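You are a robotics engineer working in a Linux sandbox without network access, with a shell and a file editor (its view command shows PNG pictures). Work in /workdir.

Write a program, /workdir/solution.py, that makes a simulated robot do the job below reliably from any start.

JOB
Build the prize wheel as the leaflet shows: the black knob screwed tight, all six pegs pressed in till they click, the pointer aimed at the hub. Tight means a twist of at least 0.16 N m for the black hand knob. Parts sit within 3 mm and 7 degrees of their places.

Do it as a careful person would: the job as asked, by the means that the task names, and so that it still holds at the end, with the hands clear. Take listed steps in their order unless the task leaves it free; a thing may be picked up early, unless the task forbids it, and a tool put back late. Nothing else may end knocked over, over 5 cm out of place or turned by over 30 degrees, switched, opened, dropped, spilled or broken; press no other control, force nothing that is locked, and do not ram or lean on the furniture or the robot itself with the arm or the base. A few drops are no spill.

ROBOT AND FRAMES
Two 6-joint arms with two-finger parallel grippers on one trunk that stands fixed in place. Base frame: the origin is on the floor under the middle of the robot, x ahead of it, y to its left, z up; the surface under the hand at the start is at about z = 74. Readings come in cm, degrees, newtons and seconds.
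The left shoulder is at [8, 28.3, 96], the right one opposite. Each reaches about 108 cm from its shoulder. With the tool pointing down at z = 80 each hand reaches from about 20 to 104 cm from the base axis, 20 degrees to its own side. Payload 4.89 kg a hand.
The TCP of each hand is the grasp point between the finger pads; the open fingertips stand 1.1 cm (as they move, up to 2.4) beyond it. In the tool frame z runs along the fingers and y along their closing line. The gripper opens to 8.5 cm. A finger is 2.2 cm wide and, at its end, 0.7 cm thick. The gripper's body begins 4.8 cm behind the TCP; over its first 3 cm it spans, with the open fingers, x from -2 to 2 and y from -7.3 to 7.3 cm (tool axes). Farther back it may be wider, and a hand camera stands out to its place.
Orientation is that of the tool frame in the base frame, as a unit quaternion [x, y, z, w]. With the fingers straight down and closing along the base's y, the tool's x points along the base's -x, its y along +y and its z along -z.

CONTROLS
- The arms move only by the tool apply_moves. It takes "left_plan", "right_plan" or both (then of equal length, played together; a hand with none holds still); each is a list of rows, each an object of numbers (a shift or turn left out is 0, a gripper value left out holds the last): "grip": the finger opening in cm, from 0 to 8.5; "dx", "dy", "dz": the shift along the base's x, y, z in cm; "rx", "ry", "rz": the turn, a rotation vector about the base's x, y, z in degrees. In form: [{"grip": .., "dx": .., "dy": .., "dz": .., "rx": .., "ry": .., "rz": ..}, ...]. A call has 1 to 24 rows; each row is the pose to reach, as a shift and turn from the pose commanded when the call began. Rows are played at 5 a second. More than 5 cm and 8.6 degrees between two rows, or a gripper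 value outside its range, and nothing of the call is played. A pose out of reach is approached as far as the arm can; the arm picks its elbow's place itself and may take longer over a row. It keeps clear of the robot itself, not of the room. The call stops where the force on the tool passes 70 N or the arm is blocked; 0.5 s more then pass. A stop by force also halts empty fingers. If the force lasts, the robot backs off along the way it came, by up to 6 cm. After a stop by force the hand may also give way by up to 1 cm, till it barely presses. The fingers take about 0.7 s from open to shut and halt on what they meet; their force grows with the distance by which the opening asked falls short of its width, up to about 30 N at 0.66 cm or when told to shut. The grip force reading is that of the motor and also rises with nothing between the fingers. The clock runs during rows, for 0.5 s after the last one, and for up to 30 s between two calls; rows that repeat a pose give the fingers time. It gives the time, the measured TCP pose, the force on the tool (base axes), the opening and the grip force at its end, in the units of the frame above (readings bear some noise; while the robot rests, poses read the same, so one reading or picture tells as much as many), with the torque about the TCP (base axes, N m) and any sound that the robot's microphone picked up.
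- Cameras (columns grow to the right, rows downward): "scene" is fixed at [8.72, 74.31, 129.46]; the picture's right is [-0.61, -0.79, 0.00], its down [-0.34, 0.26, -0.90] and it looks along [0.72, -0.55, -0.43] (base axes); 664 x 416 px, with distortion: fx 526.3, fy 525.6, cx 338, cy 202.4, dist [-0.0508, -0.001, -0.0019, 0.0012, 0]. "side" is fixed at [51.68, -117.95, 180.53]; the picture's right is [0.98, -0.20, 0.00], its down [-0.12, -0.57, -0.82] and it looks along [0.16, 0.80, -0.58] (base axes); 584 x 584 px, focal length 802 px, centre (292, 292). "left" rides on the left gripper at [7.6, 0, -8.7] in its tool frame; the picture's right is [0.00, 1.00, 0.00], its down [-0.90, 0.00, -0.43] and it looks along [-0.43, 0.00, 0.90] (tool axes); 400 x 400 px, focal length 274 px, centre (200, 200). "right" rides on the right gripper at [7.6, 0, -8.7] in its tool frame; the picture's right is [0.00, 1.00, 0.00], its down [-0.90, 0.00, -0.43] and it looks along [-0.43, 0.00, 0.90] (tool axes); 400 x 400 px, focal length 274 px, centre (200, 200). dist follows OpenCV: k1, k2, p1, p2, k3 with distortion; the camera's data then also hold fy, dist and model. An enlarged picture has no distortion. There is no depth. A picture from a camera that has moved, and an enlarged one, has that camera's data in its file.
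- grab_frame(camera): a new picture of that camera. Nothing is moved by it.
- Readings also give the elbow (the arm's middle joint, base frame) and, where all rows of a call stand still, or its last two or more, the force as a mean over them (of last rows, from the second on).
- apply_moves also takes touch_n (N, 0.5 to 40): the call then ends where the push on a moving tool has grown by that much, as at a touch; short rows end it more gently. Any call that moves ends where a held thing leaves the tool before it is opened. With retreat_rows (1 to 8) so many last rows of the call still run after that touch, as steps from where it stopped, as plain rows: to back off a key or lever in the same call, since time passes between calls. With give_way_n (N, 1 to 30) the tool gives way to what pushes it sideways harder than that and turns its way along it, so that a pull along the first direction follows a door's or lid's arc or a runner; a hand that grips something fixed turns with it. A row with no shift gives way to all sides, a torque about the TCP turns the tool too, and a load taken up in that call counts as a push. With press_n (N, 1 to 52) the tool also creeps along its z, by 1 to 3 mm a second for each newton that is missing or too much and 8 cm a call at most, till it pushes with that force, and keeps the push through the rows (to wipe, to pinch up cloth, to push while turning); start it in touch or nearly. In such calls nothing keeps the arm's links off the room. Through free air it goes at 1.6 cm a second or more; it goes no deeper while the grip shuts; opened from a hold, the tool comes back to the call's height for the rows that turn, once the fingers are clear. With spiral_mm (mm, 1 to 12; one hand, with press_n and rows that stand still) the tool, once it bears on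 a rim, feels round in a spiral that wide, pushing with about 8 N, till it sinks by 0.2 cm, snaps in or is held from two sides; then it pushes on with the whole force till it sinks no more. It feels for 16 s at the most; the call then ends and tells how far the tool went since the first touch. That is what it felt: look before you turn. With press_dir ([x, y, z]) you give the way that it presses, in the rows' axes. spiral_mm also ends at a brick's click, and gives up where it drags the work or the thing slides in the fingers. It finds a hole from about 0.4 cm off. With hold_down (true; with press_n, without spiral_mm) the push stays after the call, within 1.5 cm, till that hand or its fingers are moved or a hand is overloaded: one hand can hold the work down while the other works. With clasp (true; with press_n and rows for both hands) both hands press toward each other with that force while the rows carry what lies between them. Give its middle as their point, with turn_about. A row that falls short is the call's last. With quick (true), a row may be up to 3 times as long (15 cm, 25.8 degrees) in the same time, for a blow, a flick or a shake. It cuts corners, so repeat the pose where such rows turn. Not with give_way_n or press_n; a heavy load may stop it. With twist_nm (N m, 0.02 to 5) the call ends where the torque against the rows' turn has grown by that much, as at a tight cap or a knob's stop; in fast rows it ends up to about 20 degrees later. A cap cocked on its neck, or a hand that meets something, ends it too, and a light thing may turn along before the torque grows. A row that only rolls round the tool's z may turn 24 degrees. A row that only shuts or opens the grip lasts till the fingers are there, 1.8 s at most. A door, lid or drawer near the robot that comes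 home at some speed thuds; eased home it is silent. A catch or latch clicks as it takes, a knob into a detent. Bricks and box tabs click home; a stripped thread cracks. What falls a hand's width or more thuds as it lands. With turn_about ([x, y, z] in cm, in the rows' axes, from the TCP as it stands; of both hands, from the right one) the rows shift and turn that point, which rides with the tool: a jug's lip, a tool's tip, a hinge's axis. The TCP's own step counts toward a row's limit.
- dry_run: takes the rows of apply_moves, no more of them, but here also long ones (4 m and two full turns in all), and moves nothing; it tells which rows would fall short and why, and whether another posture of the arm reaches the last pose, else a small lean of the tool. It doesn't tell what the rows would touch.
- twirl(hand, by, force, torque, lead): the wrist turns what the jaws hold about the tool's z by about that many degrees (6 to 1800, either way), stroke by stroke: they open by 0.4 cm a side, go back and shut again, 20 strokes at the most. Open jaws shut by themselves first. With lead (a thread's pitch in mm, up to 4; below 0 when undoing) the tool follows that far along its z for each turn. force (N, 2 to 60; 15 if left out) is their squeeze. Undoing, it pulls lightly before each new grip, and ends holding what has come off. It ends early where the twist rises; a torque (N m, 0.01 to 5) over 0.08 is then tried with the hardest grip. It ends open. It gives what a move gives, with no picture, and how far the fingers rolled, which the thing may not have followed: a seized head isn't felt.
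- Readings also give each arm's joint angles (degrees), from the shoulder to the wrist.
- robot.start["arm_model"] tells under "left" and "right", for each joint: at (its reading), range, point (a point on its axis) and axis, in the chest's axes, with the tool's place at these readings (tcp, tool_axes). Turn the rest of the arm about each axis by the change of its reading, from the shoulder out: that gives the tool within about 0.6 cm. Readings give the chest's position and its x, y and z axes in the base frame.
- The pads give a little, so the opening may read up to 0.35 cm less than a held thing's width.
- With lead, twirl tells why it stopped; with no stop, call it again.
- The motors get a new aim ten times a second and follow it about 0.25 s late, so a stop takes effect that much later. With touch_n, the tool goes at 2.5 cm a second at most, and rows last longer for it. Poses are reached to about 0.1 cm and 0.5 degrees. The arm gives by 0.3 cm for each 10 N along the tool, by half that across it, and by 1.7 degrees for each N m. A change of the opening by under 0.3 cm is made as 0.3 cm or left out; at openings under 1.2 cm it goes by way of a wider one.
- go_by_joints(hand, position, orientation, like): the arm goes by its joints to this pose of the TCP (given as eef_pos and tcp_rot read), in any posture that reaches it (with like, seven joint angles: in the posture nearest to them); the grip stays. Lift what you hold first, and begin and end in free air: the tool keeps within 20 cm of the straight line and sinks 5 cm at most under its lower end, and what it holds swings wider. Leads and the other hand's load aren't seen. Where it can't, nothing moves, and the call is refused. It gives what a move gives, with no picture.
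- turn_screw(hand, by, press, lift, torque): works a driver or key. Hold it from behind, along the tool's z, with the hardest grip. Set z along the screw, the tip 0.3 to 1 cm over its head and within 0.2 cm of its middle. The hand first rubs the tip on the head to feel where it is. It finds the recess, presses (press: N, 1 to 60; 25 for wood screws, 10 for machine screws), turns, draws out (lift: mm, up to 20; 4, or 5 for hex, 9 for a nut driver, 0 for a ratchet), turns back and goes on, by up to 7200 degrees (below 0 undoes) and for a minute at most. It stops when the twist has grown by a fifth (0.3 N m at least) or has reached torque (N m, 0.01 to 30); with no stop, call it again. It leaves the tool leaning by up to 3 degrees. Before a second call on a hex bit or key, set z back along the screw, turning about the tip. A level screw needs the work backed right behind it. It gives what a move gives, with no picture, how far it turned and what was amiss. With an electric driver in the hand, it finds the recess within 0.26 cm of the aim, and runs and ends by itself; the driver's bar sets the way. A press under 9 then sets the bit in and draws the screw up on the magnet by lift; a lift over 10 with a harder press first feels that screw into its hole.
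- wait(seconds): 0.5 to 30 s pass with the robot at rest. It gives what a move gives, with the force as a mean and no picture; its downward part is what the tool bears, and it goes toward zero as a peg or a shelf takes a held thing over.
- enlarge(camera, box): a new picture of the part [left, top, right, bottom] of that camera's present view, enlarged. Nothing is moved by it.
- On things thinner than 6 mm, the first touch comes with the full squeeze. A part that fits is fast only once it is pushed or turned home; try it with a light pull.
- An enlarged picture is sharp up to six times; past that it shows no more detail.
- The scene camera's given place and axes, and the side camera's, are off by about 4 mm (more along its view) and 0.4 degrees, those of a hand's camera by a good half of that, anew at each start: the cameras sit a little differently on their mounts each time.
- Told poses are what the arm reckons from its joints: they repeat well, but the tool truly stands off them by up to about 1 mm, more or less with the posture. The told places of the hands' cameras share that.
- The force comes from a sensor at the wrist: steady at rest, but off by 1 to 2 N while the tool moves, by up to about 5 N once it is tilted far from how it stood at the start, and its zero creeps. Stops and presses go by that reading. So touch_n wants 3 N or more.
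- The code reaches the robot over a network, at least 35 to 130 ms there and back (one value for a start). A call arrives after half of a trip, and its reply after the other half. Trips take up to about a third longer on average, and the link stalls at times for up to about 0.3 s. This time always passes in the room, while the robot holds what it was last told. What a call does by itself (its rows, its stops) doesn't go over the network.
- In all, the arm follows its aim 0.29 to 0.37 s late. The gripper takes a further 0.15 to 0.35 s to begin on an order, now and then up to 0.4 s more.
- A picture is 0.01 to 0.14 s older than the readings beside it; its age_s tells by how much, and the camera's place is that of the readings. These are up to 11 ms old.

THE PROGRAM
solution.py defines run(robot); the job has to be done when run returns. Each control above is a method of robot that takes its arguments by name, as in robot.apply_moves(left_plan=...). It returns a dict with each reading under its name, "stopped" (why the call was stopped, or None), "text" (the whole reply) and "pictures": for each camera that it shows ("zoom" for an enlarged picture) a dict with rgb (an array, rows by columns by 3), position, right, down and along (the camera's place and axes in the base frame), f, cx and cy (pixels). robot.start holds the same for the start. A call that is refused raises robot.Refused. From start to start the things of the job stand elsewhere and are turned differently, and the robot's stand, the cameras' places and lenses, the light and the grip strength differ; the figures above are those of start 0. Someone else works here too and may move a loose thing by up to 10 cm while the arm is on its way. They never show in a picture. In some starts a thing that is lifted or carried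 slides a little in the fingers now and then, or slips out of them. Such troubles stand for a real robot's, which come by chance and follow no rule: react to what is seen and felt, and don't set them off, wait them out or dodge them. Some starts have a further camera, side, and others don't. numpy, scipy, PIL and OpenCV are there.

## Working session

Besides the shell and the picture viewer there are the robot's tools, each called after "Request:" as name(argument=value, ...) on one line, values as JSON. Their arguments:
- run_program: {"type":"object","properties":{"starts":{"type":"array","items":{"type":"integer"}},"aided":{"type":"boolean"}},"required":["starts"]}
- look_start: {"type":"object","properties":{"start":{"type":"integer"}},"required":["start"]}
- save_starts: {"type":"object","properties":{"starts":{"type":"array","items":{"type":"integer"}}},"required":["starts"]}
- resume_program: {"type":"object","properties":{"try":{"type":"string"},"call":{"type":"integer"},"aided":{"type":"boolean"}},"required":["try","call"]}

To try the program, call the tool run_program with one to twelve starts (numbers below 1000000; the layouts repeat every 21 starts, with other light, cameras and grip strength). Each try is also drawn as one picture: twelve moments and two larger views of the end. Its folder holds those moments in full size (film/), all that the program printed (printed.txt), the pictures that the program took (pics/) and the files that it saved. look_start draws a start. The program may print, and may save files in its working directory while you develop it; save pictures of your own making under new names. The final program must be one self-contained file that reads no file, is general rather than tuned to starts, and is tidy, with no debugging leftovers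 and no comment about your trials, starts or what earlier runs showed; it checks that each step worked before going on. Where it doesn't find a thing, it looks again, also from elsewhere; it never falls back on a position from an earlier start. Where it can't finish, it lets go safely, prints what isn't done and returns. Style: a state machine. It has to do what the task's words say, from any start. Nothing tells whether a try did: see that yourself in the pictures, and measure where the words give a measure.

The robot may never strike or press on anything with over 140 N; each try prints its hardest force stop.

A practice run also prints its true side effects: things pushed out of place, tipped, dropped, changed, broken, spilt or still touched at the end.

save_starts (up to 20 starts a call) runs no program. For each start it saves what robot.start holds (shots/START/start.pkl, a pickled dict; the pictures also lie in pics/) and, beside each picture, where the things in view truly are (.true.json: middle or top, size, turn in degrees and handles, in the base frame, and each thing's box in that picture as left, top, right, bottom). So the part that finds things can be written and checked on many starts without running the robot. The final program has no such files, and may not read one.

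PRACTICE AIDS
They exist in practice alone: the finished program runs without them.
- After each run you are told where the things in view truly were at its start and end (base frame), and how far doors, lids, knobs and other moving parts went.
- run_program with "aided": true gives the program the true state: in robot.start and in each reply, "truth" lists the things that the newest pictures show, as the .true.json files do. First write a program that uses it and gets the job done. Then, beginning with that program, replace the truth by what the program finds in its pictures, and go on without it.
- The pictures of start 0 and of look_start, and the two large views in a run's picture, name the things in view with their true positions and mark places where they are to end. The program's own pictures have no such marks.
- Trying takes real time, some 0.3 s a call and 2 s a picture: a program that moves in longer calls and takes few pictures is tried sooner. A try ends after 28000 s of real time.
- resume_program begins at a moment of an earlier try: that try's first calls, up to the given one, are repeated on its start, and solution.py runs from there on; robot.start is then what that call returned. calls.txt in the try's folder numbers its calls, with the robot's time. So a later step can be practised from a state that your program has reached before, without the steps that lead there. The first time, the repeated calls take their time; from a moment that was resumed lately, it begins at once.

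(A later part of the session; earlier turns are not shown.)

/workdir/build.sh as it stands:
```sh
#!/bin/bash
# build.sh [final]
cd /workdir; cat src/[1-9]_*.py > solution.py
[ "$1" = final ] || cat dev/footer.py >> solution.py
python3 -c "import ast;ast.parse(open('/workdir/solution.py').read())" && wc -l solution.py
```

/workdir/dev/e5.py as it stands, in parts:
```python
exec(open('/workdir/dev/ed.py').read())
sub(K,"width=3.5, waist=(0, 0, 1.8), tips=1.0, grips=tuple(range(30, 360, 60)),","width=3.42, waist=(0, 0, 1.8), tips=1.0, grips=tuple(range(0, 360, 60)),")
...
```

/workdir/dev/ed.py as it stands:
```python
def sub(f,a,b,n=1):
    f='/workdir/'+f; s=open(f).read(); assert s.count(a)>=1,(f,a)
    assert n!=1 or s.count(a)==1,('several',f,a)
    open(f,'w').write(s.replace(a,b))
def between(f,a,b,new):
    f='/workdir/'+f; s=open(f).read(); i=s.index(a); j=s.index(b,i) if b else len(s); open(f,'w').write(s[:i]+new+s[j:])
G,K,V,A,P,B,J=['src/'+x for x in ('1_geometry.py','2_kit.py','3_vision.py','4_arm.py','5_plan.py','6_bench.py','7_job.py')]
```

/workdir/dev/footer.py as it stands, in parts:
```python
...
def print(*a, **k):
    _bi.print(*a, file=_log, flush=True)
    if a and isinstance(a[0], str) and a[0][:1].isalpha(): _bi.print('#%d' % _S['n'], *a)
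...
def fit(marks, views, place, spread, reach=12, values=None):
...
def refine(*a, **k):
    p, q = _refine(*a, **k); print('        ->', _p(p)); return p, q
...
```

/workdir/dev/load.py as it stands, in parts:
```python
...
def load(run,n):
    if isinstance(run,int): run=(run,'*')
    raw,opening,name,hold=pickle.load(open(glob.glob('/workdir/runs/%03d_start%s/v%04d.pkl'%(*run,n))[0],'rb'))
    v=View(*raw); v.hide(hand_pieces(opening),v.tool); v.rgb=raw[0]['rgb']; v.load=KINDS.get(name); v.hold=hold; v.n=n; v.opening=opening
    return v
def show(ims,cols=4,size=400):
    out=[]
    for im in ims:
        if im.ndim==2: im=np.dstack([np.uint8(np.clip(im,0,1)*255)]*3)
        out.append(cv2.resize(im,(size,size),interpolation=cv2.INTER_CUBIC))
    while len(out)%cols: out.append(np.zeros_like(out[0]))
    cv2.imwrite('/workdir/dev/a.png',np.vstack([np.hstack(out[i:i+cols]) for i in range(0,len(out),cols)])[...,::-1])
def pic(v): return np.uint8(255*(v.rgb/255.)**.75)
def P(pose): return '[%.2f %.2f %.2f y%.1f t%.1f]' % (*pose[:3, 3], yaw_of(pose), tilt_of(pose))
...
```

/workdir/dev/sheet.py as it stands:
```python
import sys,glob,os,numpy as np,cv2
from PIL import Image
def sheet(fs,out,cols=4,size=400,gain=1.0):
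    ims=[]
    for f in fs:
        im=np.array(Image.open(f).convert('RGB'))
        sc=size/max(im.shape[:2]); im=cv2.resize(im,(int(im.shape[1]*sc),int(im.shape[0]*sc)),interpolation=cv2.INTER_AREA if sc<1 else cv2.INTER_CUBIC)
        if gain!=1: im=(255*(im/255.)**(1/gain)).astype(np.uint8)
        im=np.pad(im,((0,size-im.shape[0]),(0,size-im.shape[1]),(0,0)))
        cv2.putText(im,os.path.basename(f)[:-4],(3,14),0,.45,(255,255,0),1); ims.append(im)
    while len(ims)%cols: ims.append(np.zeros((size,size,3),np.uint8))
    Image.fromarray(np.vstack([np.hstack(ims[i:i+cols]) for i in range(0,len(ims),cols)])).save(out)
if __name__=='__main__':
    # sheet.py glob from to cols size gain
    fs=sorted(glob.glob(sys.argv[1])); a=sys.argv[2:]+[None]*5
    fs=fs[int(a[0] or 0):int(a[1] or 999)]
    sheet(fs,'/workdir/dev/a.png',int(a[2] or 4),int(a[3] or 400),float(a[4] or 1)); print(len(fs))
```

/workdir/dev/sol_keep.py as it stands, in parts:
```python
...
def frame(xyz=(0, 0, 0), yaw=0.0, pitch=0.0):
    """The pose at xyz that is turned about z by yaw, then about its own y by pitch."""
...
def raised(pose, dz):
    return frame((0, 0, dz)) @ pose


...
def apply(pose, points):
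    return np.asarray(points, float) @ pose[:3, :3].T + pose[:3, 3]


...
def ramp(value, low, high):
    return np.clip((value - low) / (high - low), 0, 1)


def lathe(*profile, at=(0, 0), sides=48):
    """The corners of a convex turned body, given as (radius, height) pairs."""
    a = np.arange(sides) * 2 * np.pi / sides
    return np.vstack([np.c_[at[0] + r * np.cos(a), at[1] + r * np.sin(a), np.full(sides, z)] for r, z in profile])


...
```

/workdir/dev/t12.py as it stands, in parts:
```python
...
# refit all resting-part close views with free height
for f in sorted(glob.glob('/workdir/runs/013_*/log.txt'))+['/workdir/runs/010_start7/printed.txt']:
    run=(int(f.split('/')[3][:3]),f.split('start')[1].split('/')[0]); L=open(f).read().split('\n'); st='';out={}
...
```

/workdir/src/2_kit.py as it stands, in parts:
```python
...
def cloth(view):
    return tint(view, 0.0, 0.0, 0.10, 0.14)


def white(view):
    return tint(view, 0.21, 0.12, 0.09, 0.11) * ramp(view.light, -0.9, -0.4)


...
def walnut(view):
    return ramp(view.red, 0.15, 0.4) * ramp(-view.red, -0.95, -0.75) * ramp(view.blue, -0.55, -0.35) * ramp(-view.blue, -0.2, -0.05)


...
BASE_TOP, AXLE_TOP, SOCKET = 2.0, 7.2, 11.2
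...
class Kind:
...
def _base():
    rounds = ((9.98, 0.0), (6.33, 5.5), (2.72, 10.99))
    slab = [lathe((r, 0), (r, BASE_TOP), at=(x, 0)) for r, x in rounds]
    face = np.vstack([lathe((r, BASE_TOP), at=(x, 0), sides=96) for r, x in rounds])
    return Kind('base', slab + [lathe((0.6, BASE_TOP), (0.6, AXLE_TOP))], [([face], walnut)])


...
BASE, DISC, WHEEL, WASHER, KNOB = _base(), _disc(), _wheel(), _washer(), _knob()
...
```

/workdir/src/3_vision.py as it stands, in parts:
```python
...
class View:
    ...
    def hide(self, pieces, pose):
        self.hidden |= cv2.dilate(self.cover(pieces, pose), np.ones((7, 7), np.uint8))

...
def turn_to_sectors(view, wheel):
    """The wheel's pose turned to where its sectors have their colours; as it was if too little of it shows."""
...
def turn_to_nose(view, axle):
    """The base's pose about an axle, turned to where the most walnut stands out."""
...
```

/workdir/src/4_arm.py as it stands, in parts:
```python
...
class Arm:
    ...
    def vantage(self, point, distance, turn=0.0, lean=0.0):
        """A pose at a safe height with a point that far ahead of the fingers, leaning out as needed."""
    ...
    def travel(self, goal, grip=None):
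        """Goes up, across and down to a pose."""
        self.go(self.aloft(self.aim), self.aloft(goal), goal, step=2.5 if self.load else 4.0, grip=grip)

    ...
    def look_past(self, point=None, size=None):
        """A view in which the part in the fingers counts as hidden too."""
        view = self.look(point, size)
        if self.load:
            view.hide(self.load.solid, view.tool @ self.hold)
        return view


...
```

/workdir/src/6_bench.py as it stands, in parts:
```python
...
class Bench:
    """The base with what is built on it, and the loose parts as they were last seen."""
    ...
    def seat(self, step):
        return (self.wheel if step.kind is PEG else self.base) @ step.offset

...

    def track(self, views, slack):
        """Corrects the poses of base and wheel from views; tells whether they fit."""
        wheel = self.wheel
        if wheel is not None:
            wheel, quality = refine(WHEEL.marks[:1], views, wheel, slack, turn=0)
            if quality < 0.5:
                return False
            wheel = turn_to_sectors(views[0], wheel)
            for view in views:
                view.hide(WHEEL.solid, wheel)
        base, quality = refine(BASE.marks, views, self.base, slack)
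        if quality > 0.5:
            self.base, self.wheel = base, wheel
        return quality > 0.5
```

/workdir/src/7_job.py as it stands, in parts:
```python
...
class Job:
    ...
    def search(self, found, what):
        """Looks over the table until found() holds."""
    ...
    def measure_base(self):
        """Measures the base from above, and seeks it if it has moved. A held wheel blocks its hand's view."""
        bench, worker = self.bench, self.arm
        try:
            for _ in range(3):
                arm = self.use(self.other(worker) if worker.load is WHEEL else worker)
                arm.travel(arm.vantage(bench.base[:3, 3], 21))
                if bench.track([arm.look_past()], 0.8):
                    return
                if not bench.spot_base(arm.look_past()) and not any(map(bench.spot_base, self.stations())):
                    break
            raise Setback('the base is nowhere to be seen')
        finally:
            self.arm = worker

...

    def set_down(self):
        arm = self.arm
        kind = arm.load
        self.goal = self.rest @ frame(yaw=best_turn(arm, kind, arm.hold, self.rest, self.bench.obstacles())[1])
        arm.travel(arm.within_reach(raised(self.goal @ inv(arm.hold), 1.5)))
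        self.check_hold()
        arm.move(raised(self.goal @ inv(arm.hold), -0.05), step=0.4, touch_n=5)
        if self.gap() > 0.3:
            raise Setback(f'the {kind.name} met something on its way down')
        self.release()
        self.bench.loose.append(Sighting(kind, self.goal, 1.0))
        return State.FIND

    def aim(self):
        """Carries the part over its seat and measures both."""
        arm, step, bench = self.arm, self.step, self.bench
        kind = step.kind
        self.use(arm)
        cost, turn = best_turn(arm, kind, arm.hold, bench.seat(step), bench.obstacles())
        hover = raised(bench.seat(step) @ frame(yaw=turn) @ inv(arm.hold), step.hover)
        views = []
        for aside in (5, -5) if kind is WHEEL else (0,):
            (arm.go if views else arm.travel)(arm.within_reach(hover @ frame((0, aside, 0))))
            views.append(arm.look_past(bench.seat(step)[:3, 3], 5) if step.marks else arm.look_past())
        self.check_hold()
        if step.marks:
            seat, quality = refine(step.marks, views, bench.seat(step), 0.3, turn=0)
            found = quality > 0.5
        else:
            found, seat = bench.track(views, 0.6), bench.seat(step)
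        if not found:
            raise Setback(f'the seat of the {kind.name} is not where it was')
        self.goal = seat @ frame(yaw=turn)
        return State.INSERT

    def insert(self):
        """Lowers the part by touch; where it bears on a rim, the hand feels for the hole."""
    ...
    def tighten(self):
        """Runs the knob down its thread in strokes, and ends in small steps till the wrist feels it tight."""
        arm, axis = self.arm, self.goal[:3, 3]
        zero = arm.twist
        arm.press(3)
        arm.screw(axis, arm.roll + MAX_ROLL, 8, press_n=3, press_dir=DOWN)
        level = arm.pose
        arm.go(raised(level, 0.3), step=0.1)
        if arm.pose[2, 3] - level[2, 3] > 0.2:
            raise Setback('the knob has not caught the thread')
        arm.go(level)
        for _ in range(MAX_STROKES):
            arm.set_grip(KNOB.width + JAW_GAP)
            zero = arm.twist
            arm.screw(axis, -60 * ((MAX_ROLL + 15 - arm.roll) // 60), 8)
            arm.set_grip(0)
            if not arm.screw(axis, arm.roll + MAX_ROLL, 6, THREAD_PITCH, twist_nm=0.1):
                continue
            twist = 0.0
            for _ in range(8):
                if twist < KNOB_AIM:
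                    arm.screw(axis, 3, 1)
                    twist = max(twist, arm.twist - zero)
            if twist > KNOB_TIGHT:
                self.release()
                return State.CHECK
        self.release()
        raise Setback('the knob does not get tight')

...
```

Request:
run_program(starts=[0], aided=true)

```text
start 0: the program ran to its end; ended at 686 s after 383 calls; force stops 0; side effects: none; picture: runs/016_start0/film.png
truly, at the start (base frame, cm): walnut wheel base middle [86.4, 18.4, 77.6], turned -108.0 degrees; white bearing disc middle [66.5, 35.2, 74.4], turned 145.0 degrees; rainbow wheel middle [85.4, 54.4, 75.4], turned 4.0 degrees; thick brass washer middle [88.5, -11.5, 76.3], turned -90.0 degrees; square pointer post middle [88.5, -1.3, 77.3], turned -90.0 degrees; red pointer middle [88.1, -6.5, 76.6], turned 0.0 degrees; white wheel peg middle [71.2, -3.4, 76.2], turned -90.0 degrees; white wheel peg middle [75.8, -3.4, 76.2], turned -90.0 degrees; white wheel peg middle [71.2, -8.0, 76.2], turned -90.0 degrees; white wheel peg middle [75.8, -8.0, 76.2], turned -90.0 degrees; white wheel peg middle [71.2, -12.6, 76.2], turned -90.0 degrees; white wheel peg middle [75.8, -12.6, 76.2], turned -90.0 degrees; black hand knob middle [68.5, 12.1, 75.3], turned -141.0 degrees; gold ball finial middle [68.5, 67.0, 75.1], turned -90.0 degrees
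truly, at the end (base frame, cm): walnut wheel base middle [86.3, 18.4, 77.6], turned -110.0 degrees; white bearing disc middle [87.0, 20.1, 76.4], turned 141.0 degrees; rainbow wheel middle [86.9, 20.1, 78.2], turned -94.0 degrees; thick brass washer middle [87.0, 20.2, 79.8], turned -113.0 degrees; square pointer post middle [83.1, 9.6, 77.2], turned -20.0 degrees; red pointer middle [83.2, 9.9, 79.1], turned -110.0 degrees; white wheel peg middle [80.8, 24.3, 78.4], turned -63.0 degrees; white wheel peg middle [80.3, 16.9, 78.4], turned -65.0 degrees; white wheel peg middle [93.6, 23.4, 78.4], turned -64.0 degrees; white wheel peg middle [87.5, 27.5, 78.4], turned -64.0 degrees; white wheel peg middle [93.1, 16.0, 78.4], turned -64.0 degrees; white wheel peg middle [86.4, 12.8, 78.4], turned -80.0 degrees; black hand knob middle [86.9, 20.2, 81.5], turned -100.0 degrees; gold ball finial middle [68.5, 67.0, 75.1], turned -90.0 degrees; gold ball finial middle [68.5, 72.5, 75.1], turned -90.0 degrees
#370 aim: the seat of the pointer is not where it was
```

```bash
cd /workdir; cat > dev/brief.py <<'EOF'
import sys,re,glob
# brief.py runglob : one line per step
for f in sorted(glob.glob('/workdir/runs/'+sys.argv[1]+'/log.txt')):
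    print('##',f.split('/')[-2]); line=''; st=''; L=open(f).read().split('\n')
    for i,l in enumerate(L):
        if l.startswith('=='):
            st=l.split()[1]
            if st=='find': print(line); line='%s:'%l.split()[2][:4]
            if st in('set_down','recover','click','review'): line+=' <%s>'%st
            continue
        m=re.match(r'\s+#(\d+) t(\d+) (\w)',l)
        if m:
            n,arm=m[1],m[3]
            if 'spiral' in l: line+=' SPIRAL#'+n
            if 'heard' in l: line+=' '+'/'.join(re.findall(r"heard: ([\w ,]+)",l))
            if 'left the tool' in l: line+=' DROP#'+n
            if 'out of reach' in l: line+=' REACH#'+n
            if 'TWIST' in l or 'torque grew' in l: line+=' tw'
            if st=='tighten' and 'o3.' in l and 'twist_nm' not in l and ' tw' in line: line+=' '+re.search(r'T\[[^\]]*, (\S+)\]',l)[1]
            if st=='pick' and 'touch_n' in l: line+=' %s#%s l%s'%(arm,n,re.search(r' l(-?\d+)',l[l.index('['):])[1])
        m=re.match(r'\s+gap (\S+)',l)
        if m: line+=' g'+m[1]
        m=re.match(r'\s+fit v(\d+) (\w+) q(\S+)',l)
        if m and float(m[3])<0.7 and '->' in L[i+1]: line+=' (v%s %s %s)'%(m[1],m[2],m[3])
        if 'SLID' in l: line+=' SLID'+re.search(r'v\d+',l)[0]+re.search(r'\[.*\]',l)[0]+l[l.index('tilt'):].split('SLID')[0]
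        if l[:1].isalpha(): line+=' !!'+l[:70]
        if st=='check' and 'painted' in l and '->' in L[i+1] and len(L)>i+3 and 'walnut' in L[i+2]:
            y=[float(re.search(r'y(\S+)',x)[1]) for x in (L[i+1],L[i+3])]; line+=' w%+.0f'%((y[0]-y[1]+180)%360-180)
    print(line)
EOF
python3 dev/brief.py '016*'; grep -B12 "^aim: the seat" runs/016_start0/log.txt | cut -c1-170 | tail -8
```

```text
## 016_start0

disc: l#55 l-0 (v60 walnut 0.67) g0.00
whee: l#74 l-0 g-0.03 w+17
wash: r#98 l-0 <set_down> g-0.07
wash: l#113 l0 g-0.01 w+19
knob: l#131 l0 tw 0.2 0.23 0.26 w+20
peg: l#205 l0 g0.45 <click> g0.14 snap w+19
peg: l#226 l-0 g0.46 <click> g0.14 snap w+19
peg: l#247 l-0 g0.41 <click> g0.15 snap w+17
peg: l#267 l0 g0.44 <click> g0.16 snap w+17
peg: l#288 l-0 g0.46 <click> g0.14 snap w+17
peg: l#308 l-0 g0.47 <click> g0.17 snap w+17
post: r#329 l10 g-0.05 w+16
poin: r#349 l0 <set_down> g-0.03
poin: l#364 l0 (v369 beech 0.13) !!aim: the seat of the pointer is not where it was <recover> g-0.03 w+16
   #367 t657 l  [76.46 4.63 3.28 y-0.3 l-0.1] F[ 0.3  0.7 -1.1] T[-0.1, 0.04, 0.01] o2.19  
== aim pointer  cpu 22
   #368 t661 l  [82.43 8.90 13.09 y-110.0 l-0.6] F[ 0.2 -0.1 -0.5] T[-0.01, 0.03, -0.01] o2.19  
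      fit v370 scarlet q0.99 [-0.03  0.04 -0.35 -0.  ]
      HOLD v370 pointer true offset [-0.09  0.02  0.02] yaw -110.0 tilt 0 
      fit v369 beech q0.13 [-0.09 -0.08  0.    0.    0.    0.  ]
        -> [82.54 9.24 4.60 y-110.2 t0.0]
aim: the seat of the pointer is not where it was
```

```bash
cd /workdir; sed -n '/== find wheel/,/== find washer/p' runs/016_start0/log.txt | cut -c1-150 | grep -v '^   #'; cd runs/016_start0; python3 - <<'EOF'
import sys,glob; sys.path.insert(0,'/workdir/dev')
from sheet import sheet
sheet([sorted(glob.glob('f%04d*'%n))[0] for n in (60,72,369,370,375,376,336,337) if glob.glob('f%04d*'%n)],'/workdir/dev/a.png',4,420)
EOF
```

```text
== find wheel  cpu 5
      fit v70 painted q1.00 [-0.21 -0.18  0.    0.   -0.    1.69]
        -> [85.37 54.37 0.00 y4.2 t0.0]
== pick wheel  cpu 5
      fit v72 painted q1.00 [-0.12  0.12  0.    0.   -0.    1.78]
        -> [85.38 54.41 0.00 y4.2 t0.0]
      fit v76 painted q0.99 [-0.01 -0.02 -0.02 -0.05]
      HOLD v76 wheel true offset [-0.01 -0.03  0.  ] yaw 4.0 tilt 0 
== aim wheel  cpu 6
      fit v82 painted q0.89 [-0.01 -0.02  0.02 -0.01]
      HOLD v82 wheel true offset [-0.04 -0.   -0.03] yaw -93.0 tilt 0 
      fit v79 walnut q0.98 [-0.02  0.04  0.    0.    0.    3.88]
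        -> [86.92 20.22 0.00 y-89.2 t0.0]
== insert wheel  cpu 6
      gap -0.03
== check wheel  cpu 6
      fit v89 painted q1.00 [-0.02  0.01  0.   -0.   -0.   -0.  ]
        -> [86.90 20.23 2.80 y-89.2 t0.0]
      fit v89 walnut q1.00 [ -0.04  -0.01  -0.     0.     0.   -17.34]
        -> [86.88 20.21 0.00 y-106.6 t0.0]
== choose wheel  cpu 6
== find washer  cpu 6
```

View /workdir/dev/a.png

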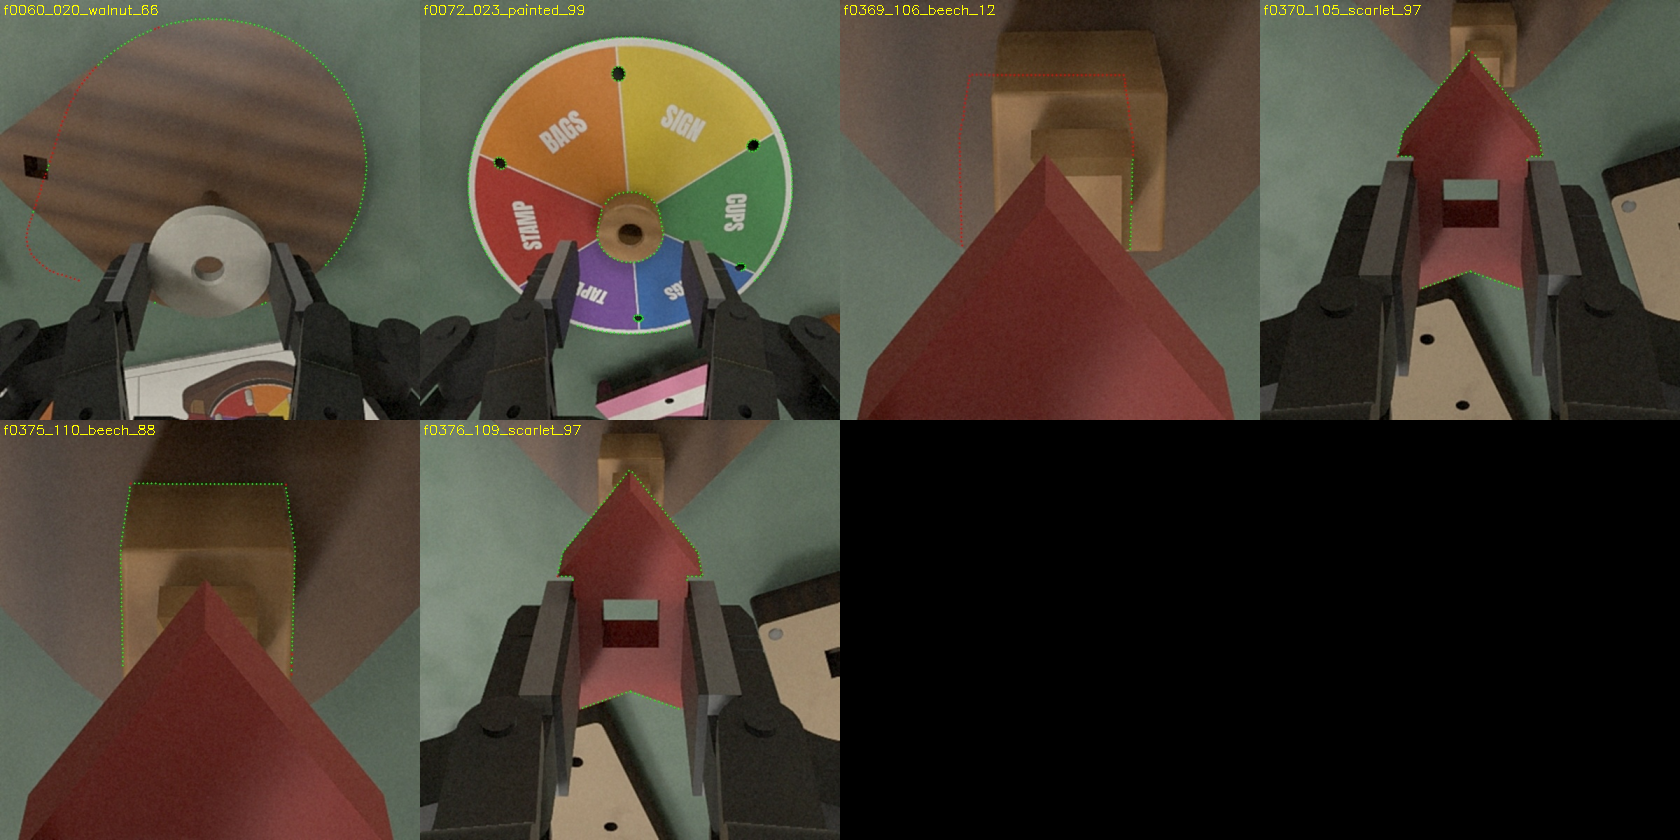

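```bash
cd /workdir; grep -A1 -E "walnut|   base" runs/016_start0/log.txt | grep -v '^--' | grep -v '^    [a-z]' | paste - - | sed 's/  */ /g' | cut -c1-150 | awk 'NR<9 || NR>17'; cd runs/016_start0; python3 - <<'EOF'
import sys,glob; sys.path.insert(0,'/workdir/dev')
from sheet import sheet
fs=sorted(glob.glob('f*walnut*')); sheet(fs[:4]+fs[-4:],'/workdir/dev/a.png',4,420)
EOF
```

```text
 base [86.69 20.58 0.00 y-72.0 t0.0]	 fit v49 walnut q0.71 [ 0.29 -0.38 0. 0. -0. -10.28]
 -> [86.98 20.20 0.00 y-82.3 t0.0]	 fit v60 walnut q0.67 [-0.04 0.02 0. 0. 0. 4.52]
 -> [86.94 20.22 0.00 y-77.8 t0.0]	 fit v68 walnut q0.74 [ -0.01 -0.03 -0. 0. 0. -15.34]
 -> [86.93 20.18 0.00 y-93.1 t0.0]	 fit v79 walnut q0.98 [-0.02 0.04 0. 0. 0. 3.88]
 -> [86.92 20.22 0.00 y-89.2 t0.0]	 fit v89 walnut q1.00 [ -0.04 -0.01 -0. 0. 0. -17.34]
 -> [86.88 20.21 0.00 y-106.6 t0.0]	 fit v118 walnut q1.00 [ 0.04 0. 0. -0. 0. -1.63]
 -> [86.92 20.21 0.00 y-108.2 t0.0]	 fit v125 walnut q1.00 [-0.01 -0.01 0. -0. 0. -0.01]
 -> [86.91 20.20 0.00 y-108.2 t0.0]	 fit v199 walnut q1.00 [-0.06 -0.03 0. -0. 0. -1.46]
 -> [86.90 20.20 0.00 y-109.7 t0.0]	
```

View /workdir/dev/a.png

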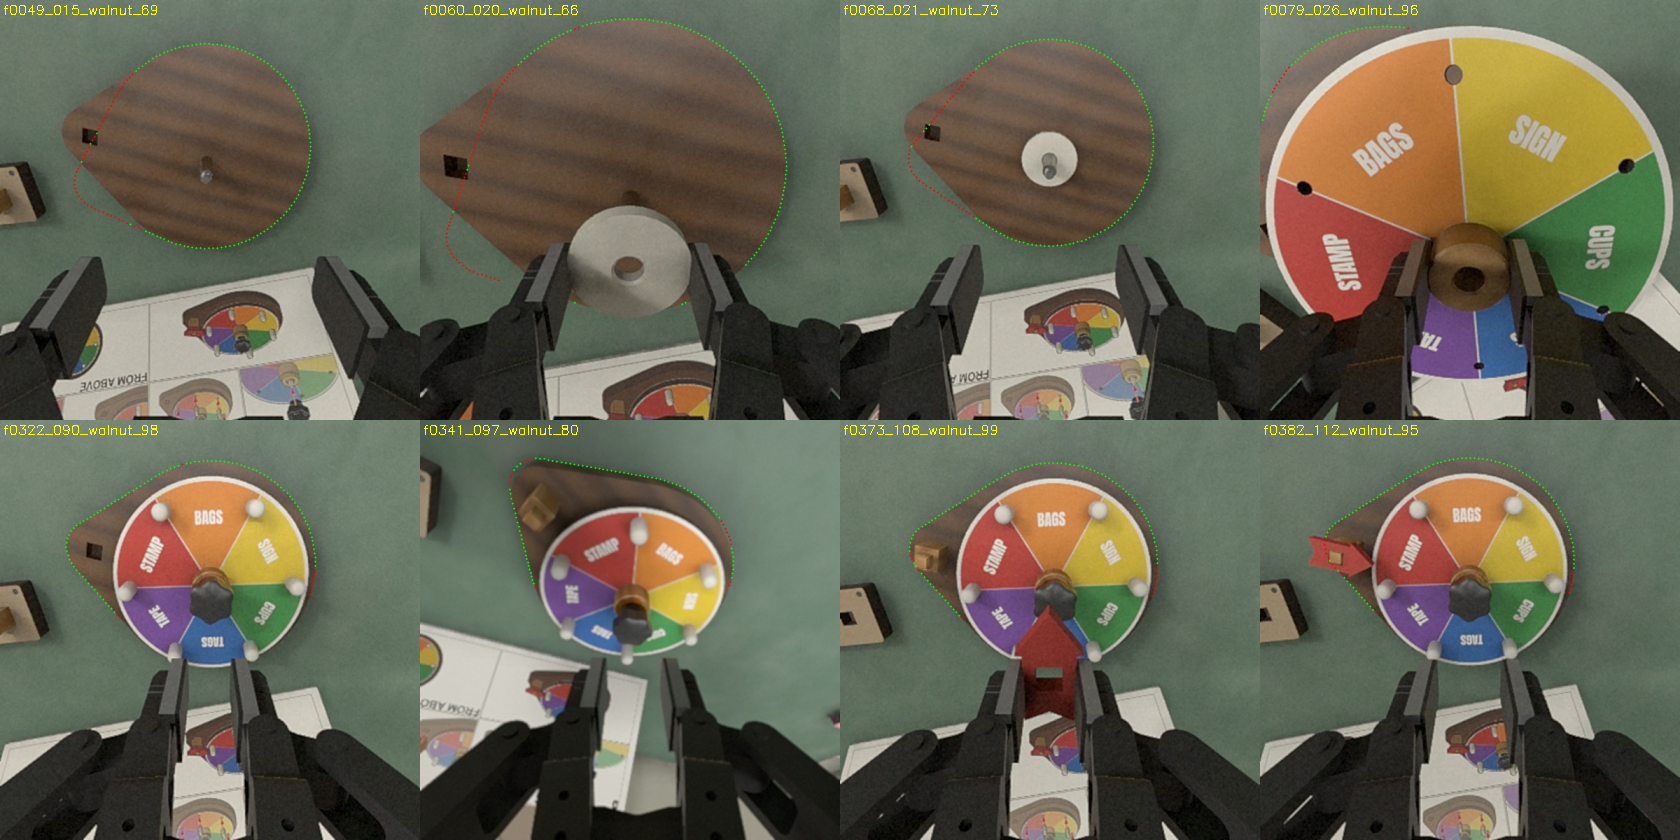

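```bash
cd /workdir; cat > dev/t11.py <<'EOF'
exec(open('/workdir/dev/load.py').read())
ims=[]
for r,n in (((16,0),341),((12,1),142),((10,7),151)):
    v=load(r,n); ims+=[pic(v), walnut(v), 1-cloth(v), ramp(v.red,.08,.25)*ramp(-v.light,.3,.7)]
show(ims,4,330)
EOF
python3 dev/t11.py
```

```text
(no output)
```

View /workdir/dev/a.png

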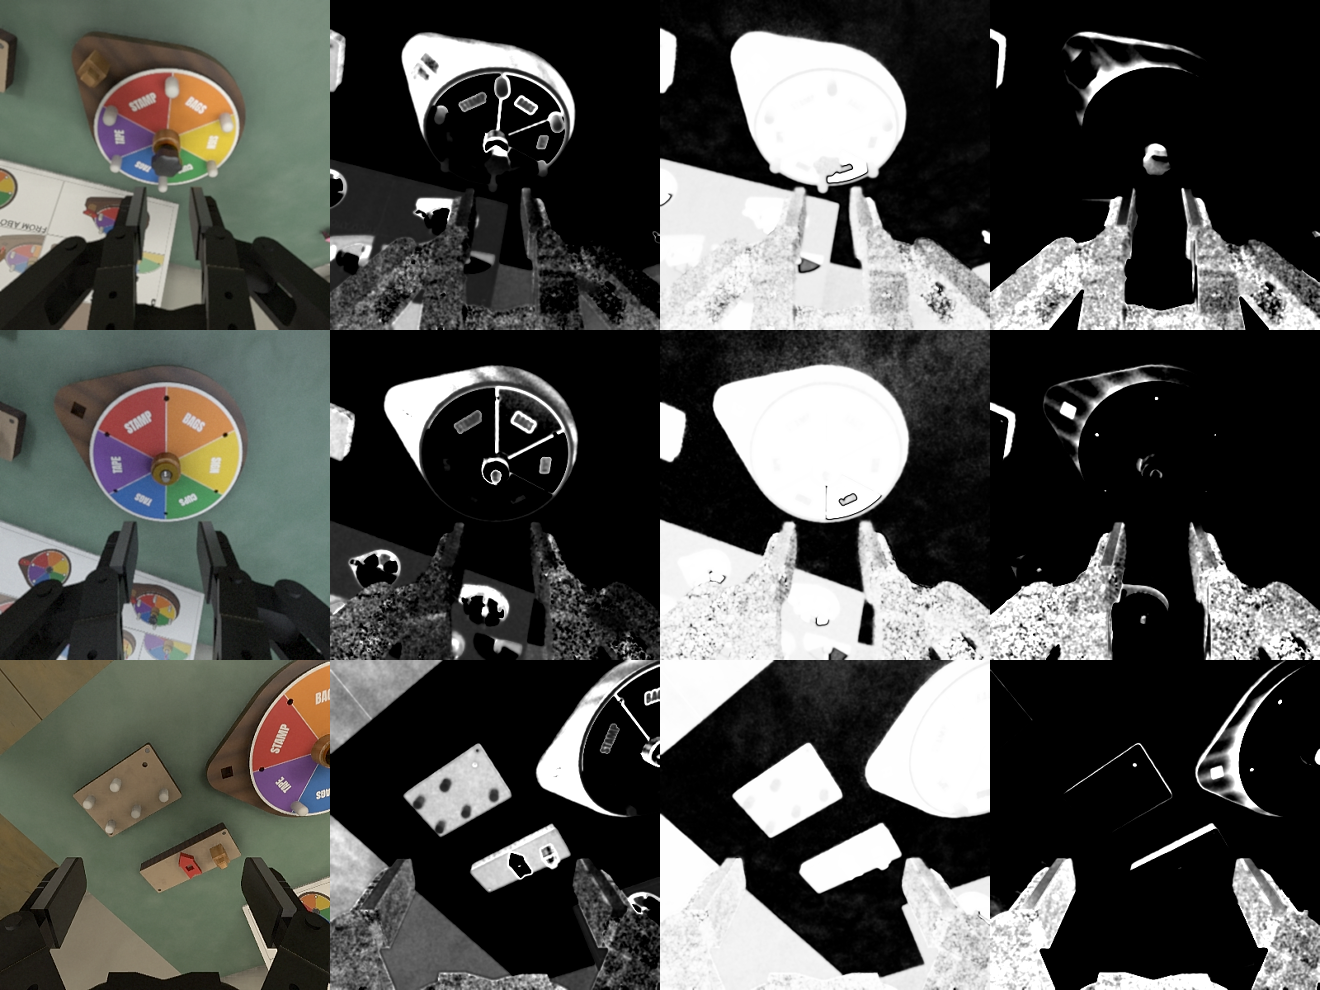

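```bash
cd /workdir; cat > dev/e6.py <<'EOF'
exec(open('/workdir/dev/ed.py').read())
sub(K,"def white(view):",'''def off_cloth(view):
    return 1 - cloth(view)


def white(view):''')
sub(K,'''    face = np.vstack([lathe((r, BASE_TOP), at=(x, 0), sides=96) for r, x in rounds])
    return Kind('base', slab + [lathe((0.6, BASE_TOP), (0.6, AXLE_TOP))], [([face], walnut)])''','''    return Kind('base', slab + [lathe((0.6, BASE_TOP), (0.6, AXLE_TOP))], [([np.vstack(slab)], off_cloth)])''')
sub(K,"slab = [lathe((r, 0), (r, BASE_TOP), at=(x, 0)) for r, x in rounds]","slab = [lathe((r, 0), (r, BASE_TOP), at=(x, 0), sides=96) for r, x in rounds]")
between(B,"    def track(",None,'''    def track(self, views, whole):
        """Corrects the poses of wheel and base, and the base's turn if the views show the whole; tells whether they fit."""
        wheel = self.wheel
        if wheel is not None:
            wheel, quality = refine(WHEEL.marks[:1], views, wheel, 0.8, turn=0)
            if quality < 0.5:
                return False
            wheel = turn_to_sectors(views[0], wheel)
            for view, step in itertools.product(views, self.built):
                view.hide(step.kind.solid, wheel if step.kind is WHEEL else self.seat(step))
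        guesses = [self.base, turn_to_nose(views[0], self.base)] if whole else [self.base]
        base, quality = max((refine(BASE.marks, views, guess, 0.8, turn=30 * whole) for guess in guesses), key=lambda o: o[1])
        if quality > 0.6:
            self.base, self.wheel = base, wheel
        return quality > 0.6


''')
sub(J,"bench.track(views, 0.6)","bench.track(views, whole=False)")
sub(J,'''                arm.travel(arm.vantage(bench.base[:3, 3], 21))
                if bench.track([arm.look_past()], 0.8):''','''                arm.travel(arm.vantage(apply(bench.base, (2.5, 0, 0)), 22))
                if bench.track([arm.look_past()], whole=True):''')
sub(J,"refine(step.marks, views, bench.seat(step), 0.3, turn=0)","refine(step.marks, views, bench.seat(step), 0.4, turn=0)")
sub('dev/brief.py',"'walnut' in L[i+2]","'off_cloth' in L[i+2]")
EOF
python3 dev/e6.py; ./build.sh; cat > dev/t11.py <<'EOF'
exec(open('/workdir/dev/load.py').read())
for n in (49,68):
    b=Bench(); b.base=frame((86.7,20.5,0),-72); print(b.track([load((16,0),n)],True),P(b.base))
for n in (322,341,373,382):
    b=Bench(); b.base=frame((86.7,20.5,0),-105); b.wheel=raised(b.base,2.8); b.built=b.todo[:2]; print(b.track([load((16,0),n)],True),P(b.base),P(b.wheel))
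EOF
python3 dev/t11.py
```

```text
1448 solution.py
True [86.98 20.18 0.00 y-108.3 t0.0]
True [86.94 20.18 0.00 y-108.2 t0.0]
True [86.88 20.17 0.00 y-109.6 t0.0] [86.92 20.16 2.80 y-94.2 t0.0]
True [86.93 20.14 0.00 y-109.4 t0.0] [86.88 20.08 2.80 y-94.2 t0.0]
True [86.91 20.17 0.00 y-109.7 t0.0] [86.93 20.15 2.80 y-94.2 t0.0]
True [86.90 20.20 0.00 y-109.7 t0.0] [86.93 20.18 2.80 y-94.2 t0.0]
```

Request:
run_program(starts=[1,2,3,4,5,6,8,9], aided=true)

```text
start 1: the simulator could not run this start; take another

start 2: the simulator could not run this start; take another

start 3: the program ran to its end; ended at 815 s after 412 calls; force stops 0; side effects: none; picture: runs/017_start3/film.png
truly, at the start (base frame, cm): walnut wheel base middle [87.0, 4.1, 77.6], turned -92.0 degrees; white bearing disc middle [67.1, 12.7, 74.4], turned 119.0 degrees; rainbow wheel middle [77.4, 30.9, 75.4], turned 11.0 degrees; thick brass washer middle [88.5, -25.9, 76.3], turned -89.0 degrees; square pointer post middle [88.5, -16.3, 77.3], turned -90.0 degrees; red pointer middle [88.1, -21.5, 76.6], turned 0.0 degrees; white wheel peg middle [71.2, -18.4, 76.2], turned -90.0 degrees; white wheel peg middle [75.8, -18.4, 76.2], turned -90.0 degrees; white wheel peg middle [71.2, -23.0, 76.2], turned -90.0 degrees; white wheel peg middle [75.8, -23.0, 76.2], turned -90.0 degrees; white wheel peg middle [71.2, -27.6, 76.2], turned -90.0 degrees; white wheel peg middle [75.8, -27.6, 76.2], turned -90.0 degrees; black hand knob middle [68.9, 2.1, 75.3], turned 132.0 degrees; gold ball finial middle [68.5, 52.0, 75.1], turned -90.0 degrees
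truly, at the end (base frame, cm): walnut wheel base middle [86.9, 4.1, 77.6], turned -92.0 degrees; white bearing disc middle [87.1, 6.0, 76.4], turned 115.0 degrees; rainbow wheel middle [87.0, 6.0, 78.2], turned -94.0 degrees; thick brass washer middle [87.1, 6.0, 79.8], turned -138.0 degrees; square pointer post middle [86.6, -5.2, 77.2], turned -2.0 degrees; red pointer middle [86.5, -4.9, 79.1], turned -92.0 degrees; white wheel peg middle [93.7, 9.3, 78.4], turned -79.0 degrees; white wheel peg middle [86.6, -1.4, 78.4], turned -95.0 degrees; white wheel peg middle [87.5, 13.4, 78.4], turned -62.0 degrees; white wheel peg middle [80.4, 2.7, 78.4], turned -63.0 degrees; white wheel peg middle [93.2, 1.9, 78.4], turned -64.0 degrees; white wheel peg middle [80.9, 10.1, 78.4], turned -78.0 degrees; black hand knob middle [87.0, 6.0, 81.5], turned 155.0 degrees; gold ball finial middle [68.5, 52.0, 75.1], turned -90.0 degrees; gold ball finial middle [68.5, 57.5, 75.1], turned -90.0 degrees; candy chalkboard middle [68.5, 66.3, 78.4], turned -90.0 degrees
#91 find: the washer is not where it was
#98 find: the washer is not where it was
#105 find: the washer is not where it was
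#112 find: the washer is not where it was
#119 find: the washer is not where it was
#126 find: the washer is not where it was
#133 find: the washer is not where it was

start 4: the program ran to its end; ended at 748 s after 368 calls; force stops 0; side effects: none; picture: runs/017_start4/film.png
truly, at the start (base frame, cm): walnut wheel base middle [82.7, 9.7, 77.6], turned -100.0 degrees; white bearing disc middle [60.6, 33.4, 74.4], turned 18.0 degrees; rainbow wheel middle [77.6, 39.0, 75.4], turned -11.0 degrees; thick brass washer middle [83.5, -21.5, 76.3], turned -90.0 degrees; square pointer post middle [83.5, -11.3, 77.3], turned -90.0 degrees; red pointer middle [83.1, -16.5, 76.6], turned 0.0 degrees; white wheel peg middle [66.2, -13.4, 76.2], turned -90.0 degrees; white wheel peg middle [70.8, -13.4, 76.2], turned -90.0 degrees; white wheel peg middle [66.2, -18.0, 76.2], turned -90.0 degrees; white wheel peg middle [70.8, -18.0, 76.2], turned -90.0 degrees; white wheel peg middle [66.2, -22.6, 76.2], turned -90.0 degrees; white wheel peg middle [70.8, -22.6, 76.2], turned -90.0 degrees; black hand knob middle [64.2, 1.5, 75.3], turned -34.0 degrees
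truly, at the end (base frame, cm): walnut wheel base middle [82.4, 9.8, 77.6], turned -110.0 degrees; white bearing disc middle [83.0, 11.6, 76.4], turned -2.0 degrees; rainbow wheel middle [83.1, 11.6, 78.2], turned -114.0 degrees; thick brass washer middle [83.1, 11.6, 79.8], turned -129.0 degrees; square pointer post middle [79.1, 1.2, 77.2], turned -20.0 degrees; red pointer middle [79.3, 1.5, 79.1], turned -110.0 degrees; white wheel peg middle [78.7, 17.6, 78.4], turned -68.0 degrees; white wheel peg middle [87.5, 5.7, 78.4], turned -70.0 degrees; white wheel peg middle [90.4, 12.5, 78.4], turned -83.0 degrees; white wheel peg middle [75.7, 10.8, 78.4], turned -52.0 degrees; white wheel peg middle [86.0, 18.4, 78.4], turned -67.0 degrees; white wheel peg middle [80.1, 4.8, 78.4], turned -69.0 degrees; black hand knob middle [83.0, 11.6, 81.5], turned -44.0 degrees; gold ball finial middle [63.5, 57.0, 75.1], turned -90.0 degrees; gold ball finial middle [63.5, 62.5, 75.1], turned -90.0 degrees; candy chalkboard middle [63.5, 71.3, 78.4], turned -90.0 degrees

start 5: the program ran to its end; ended at 705 s after 353 calls; force stops 0; side effects: none; picture: runs/017_start5/film.png
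truly, at the start (base frame, cm): walnut wheel base middle [86.5, 4.4, 77.6], turned -98.0 degrees; white bearing disc middle [66.7, 32.5, 74.4], turned -134.0 degrees; rainbow wheel middle [87.5, 37.0, 75.4], turned -136.0 degrees; thick brass washer middle [88.5, -21.5, 76.3], turned -90.0 degrees; square pointer post middle [88.5, -11.3, 77.3], turned -90.0 degrees; red pointer middle [88.1, -16.5, 76.6], turned 0.0 degrees; white wheel peg middle [71.2, -13.4, 76.2], turned -90.0 degrees; white wheel peg middle [75.8, -13.4, 76.2], turned -90.0 degrees; white wheel peg middle [71.2, -18.0, 76.2], turned -90.0 degrees; white wheel peg middle [75.8, -18.0, 76.2], turned -90.0 degrees; white wheel peg middle [71.2, -22.6, 76.2], turned -90.0 degrees; white wheel peg middle [75.8, -22.6, 76.2], turned -90.0 degrees; black hand knob middle [68.3, 4.4, 75.3], turned 140.0 degrees
truly, at the end (base frame, cm): walnut wheel base middle [86.6, 4.5, 77.6], turned -98.0 degrees; white bearing disc middle [86.9, 6.4, 76.4], turned -143.0 degrees; rainbow wheel middle [86.9, 6.4, 78.2], turned -100.0 degrees; thick brass washer middle [86.9, 6.4, 79.8], turned -130.0 degrees; square pointer post middle [85.3, -4.7, 77.2], turned -8.0 degrees; red pointer middle [85.3, -4.4, 79.1], turned -98.0 degrees; white wheel peg middle [92.5, 1.7, 78.4], turned -86.0 degrees; white wheel peg middle [81.2, 11.1, 78.4], turned -69.0 degrees; white wheel peg middle [88.1, 13.7, 78.4], turned -69.0 degrees; white wheel peg middle [93.8, 9.0, 78.4], turned -69.0 degrees; white wheel peg middle [79.9, 3.8, 78.4], turned -69.0 degrees; white wheel peg middle [85.6, -0.9, 78.4], turned -71.0 degrees; black hand knob middle [86.8, 6.4, 81.5], turned 150.0 degrees; gold ball finial middle [68.5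, 57.0, 75.1], turned -90.0 degrees; gold ball finial middle [68.5, 62.5, 75.1], turned -90.0 degrees; candy chalkboard middle [68.5, 71.3, 78.4], turned -90.0 degrees

start 6: the simulator could not run this start; take another

start 8: the program ran to its end; ended at 722 s after 397 calls; force stops 0; side effects: none; picture: runs/017_start8/film.png
truly, at the start (base frame, cm): walnut wheel base middle [89.5, 21.3, 77.6], turned -80.0 degrees; white bearing disc middle [71.4, 18.0, 74.4], turned 125.0 degrees; rainbow wheel middle [84.5, 49.1, 75.4], turned 56.0 degrees; thick brass washer middle [93.1, -14.3, 76.3], turned 127.0 degrees; square pointer post middle [93.5, -1.3, 77.3], turned -90.0 degrees; red pointer middle [93.5, -5.6, 76.6], turned -3.0 degrees; white wheel peg middle [76.2, -3.4, 76.2], turned -90.0 degrees; white wheel peg middle [80.8, -3.4, 76.2], turned -90.0 degrees; white wheel peg middle [76.2, -8.0, 76.2], turned -90.0 degrees; white wheel peg middle [80.8, -8.0, 76.2], turned -90.0 degrees; white wheel peg middle [76.2, -12.6, 76.2], turned -90.0 degrees; white wheel peg middle [80.8, -12.6, 76.2], turned -90.0 degrees; black hand knob middle [84.2, 2.4, 75.3], turned 13.0 degrees
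truly, at the end (base frame, cm): walnut wheel base middle [89.4, 21.3, 77.6], turned -83.0 degrees; white bearing disc middle [89.2, 23.2, 76.4], turned 132.0 degrees; rainbow wheel middle [89.2, 23.2, 78.2], turned -82.0 degrees; thick brass washer middle [89.2, 23.2, 79.8], turned 151.0 degrees; square pointer post middle [90.6, 12.1, 77.2], turned -172.0 degrees; red pointer middle [90.5, 12.5, 79.1], turned -83.0 degrees; white wheel peg middle [90.3, 15.9, 78.4], turned -51.0 degrees; white wheel peg middle [95.0, 27.8, 78.4], turned -81.0 degrees; white wheel peg middle [88.1, 30.5, 78.4], turned -51.0 degrees; white wheel peg middle [83.4, 18.6, 78.4], turned -67.0 degrees; white wheel peg middle [96.1, 20.5, 78.4], turned -83.0 degrees; white wheel peg middle [82.3, 25.9, 78.4], turned -67.0 degrees; black hand knob middle [89.2, 23.2, 81.5], turned 43.0 degrees; gold ball finial middle [73.5, 67.0, 75.1], turned -90.0 degrees
#338 find: no hand can take the pointer where it is
#373 pick: the pointer is not where it was

start 9: the program ran to its end; ended at 729 s after 354 calls; force stops 0; side effects: none; picture: runs/017_start9/film.png
truly, at the start (base frame, cm): walnut wheel base middle [88.2, 5.8, 77.6], turned -95.0 degrees; white bearing disc middle [70.6, 33.2, 74.4], turned 50.0 degrees; rainbow wheel middle [88.8, 34.8, 75.4], turned -151.0 degrees; thick brass washer middle [88.5, -21.5, 76.3], turned -90.0 degrees; square pointer post middle [88.5, -11.3, 77.3], turned -90.0 degrees; red pointer middle [88.1, -16.5, 76.6], turned 0.0 degrees; white wheel peg middle [71.2, -13.4, 76.2], turned -90.0 degrees; white wheel peg middle [75.8, -13.4, 76.2], turned -90.0 degrees; white wheel peg middle [71.2, -18.0, 76.2], turned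 -90.0 degrees; white wheel peg middle [75.8, -18.0, 76.2], turned -90.0 degrees; white wheel peg middle [71.2, -22.6, 76.2], turned -90.0 degrees; white wheel peg middle [75.8, -22.6, 76.2], turned -90.0 degrees; black hand knob middle [68.6, 1.2, 75.3], turned 158.0 degrees; gold ball finial middle [68.5, 57.0, 75.1], turned -90.0 degrees; orange candy cup middle [77.5, 60.0, 75.7], turned -90.0 degrees; gold ball finial middle [68.5, 62.5, 75.1], turned -90.0 degrees
truly, at the end (base frame, cm): walnut wheel base middle [88.1, 5.9, 77.6], turned -96.0 degrees; white bearing disc middle [88.4, 7.8, 76.4], turned 28.0 degrees; rainbow wheel middle [88.4, 7.8, 78.2], turned -96.0 degrees; thick brass washer middle [88.4, 7.8, 79.8], turned -126.0 degrees; square pointer post middle [87.1, -3.3, 77.2], turned -6.0 degrees; red pointer middle [87.1, -3.0, 79.1], turned -96.0 degrees; white wheel peg middle [89.2, 15.1, 78.4], turned -67.0 degrees; white wheel peg middle [82.4, 12.2, 78.4], turned -66.0 degrees; white wheel peg middle [94.3, 3.4, 78.4], turned -67.0 degrees; white wheel peg middle [95.2, 10.7, 78.4], turned -65.0 degrees; white wheel peg middle [87.6, 0.4, 78.5], turned -68.0 degrees; white wheel peg middle [81.6, 4.8, 78.4], turned -66.0 degrees; black hand knob middle [88.3, 7.8, 81.5], turned 150.0 degrees; gold ball finial middle [68.5, 57.0, 75.1], turned -90.0 degrees; gold ball finial middle [68.5, 62.5, 75.1], turned -90.0 degrees; candy chalkboard middle [68.5, 71.3, 78.4], turned -90.0 degrees
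```

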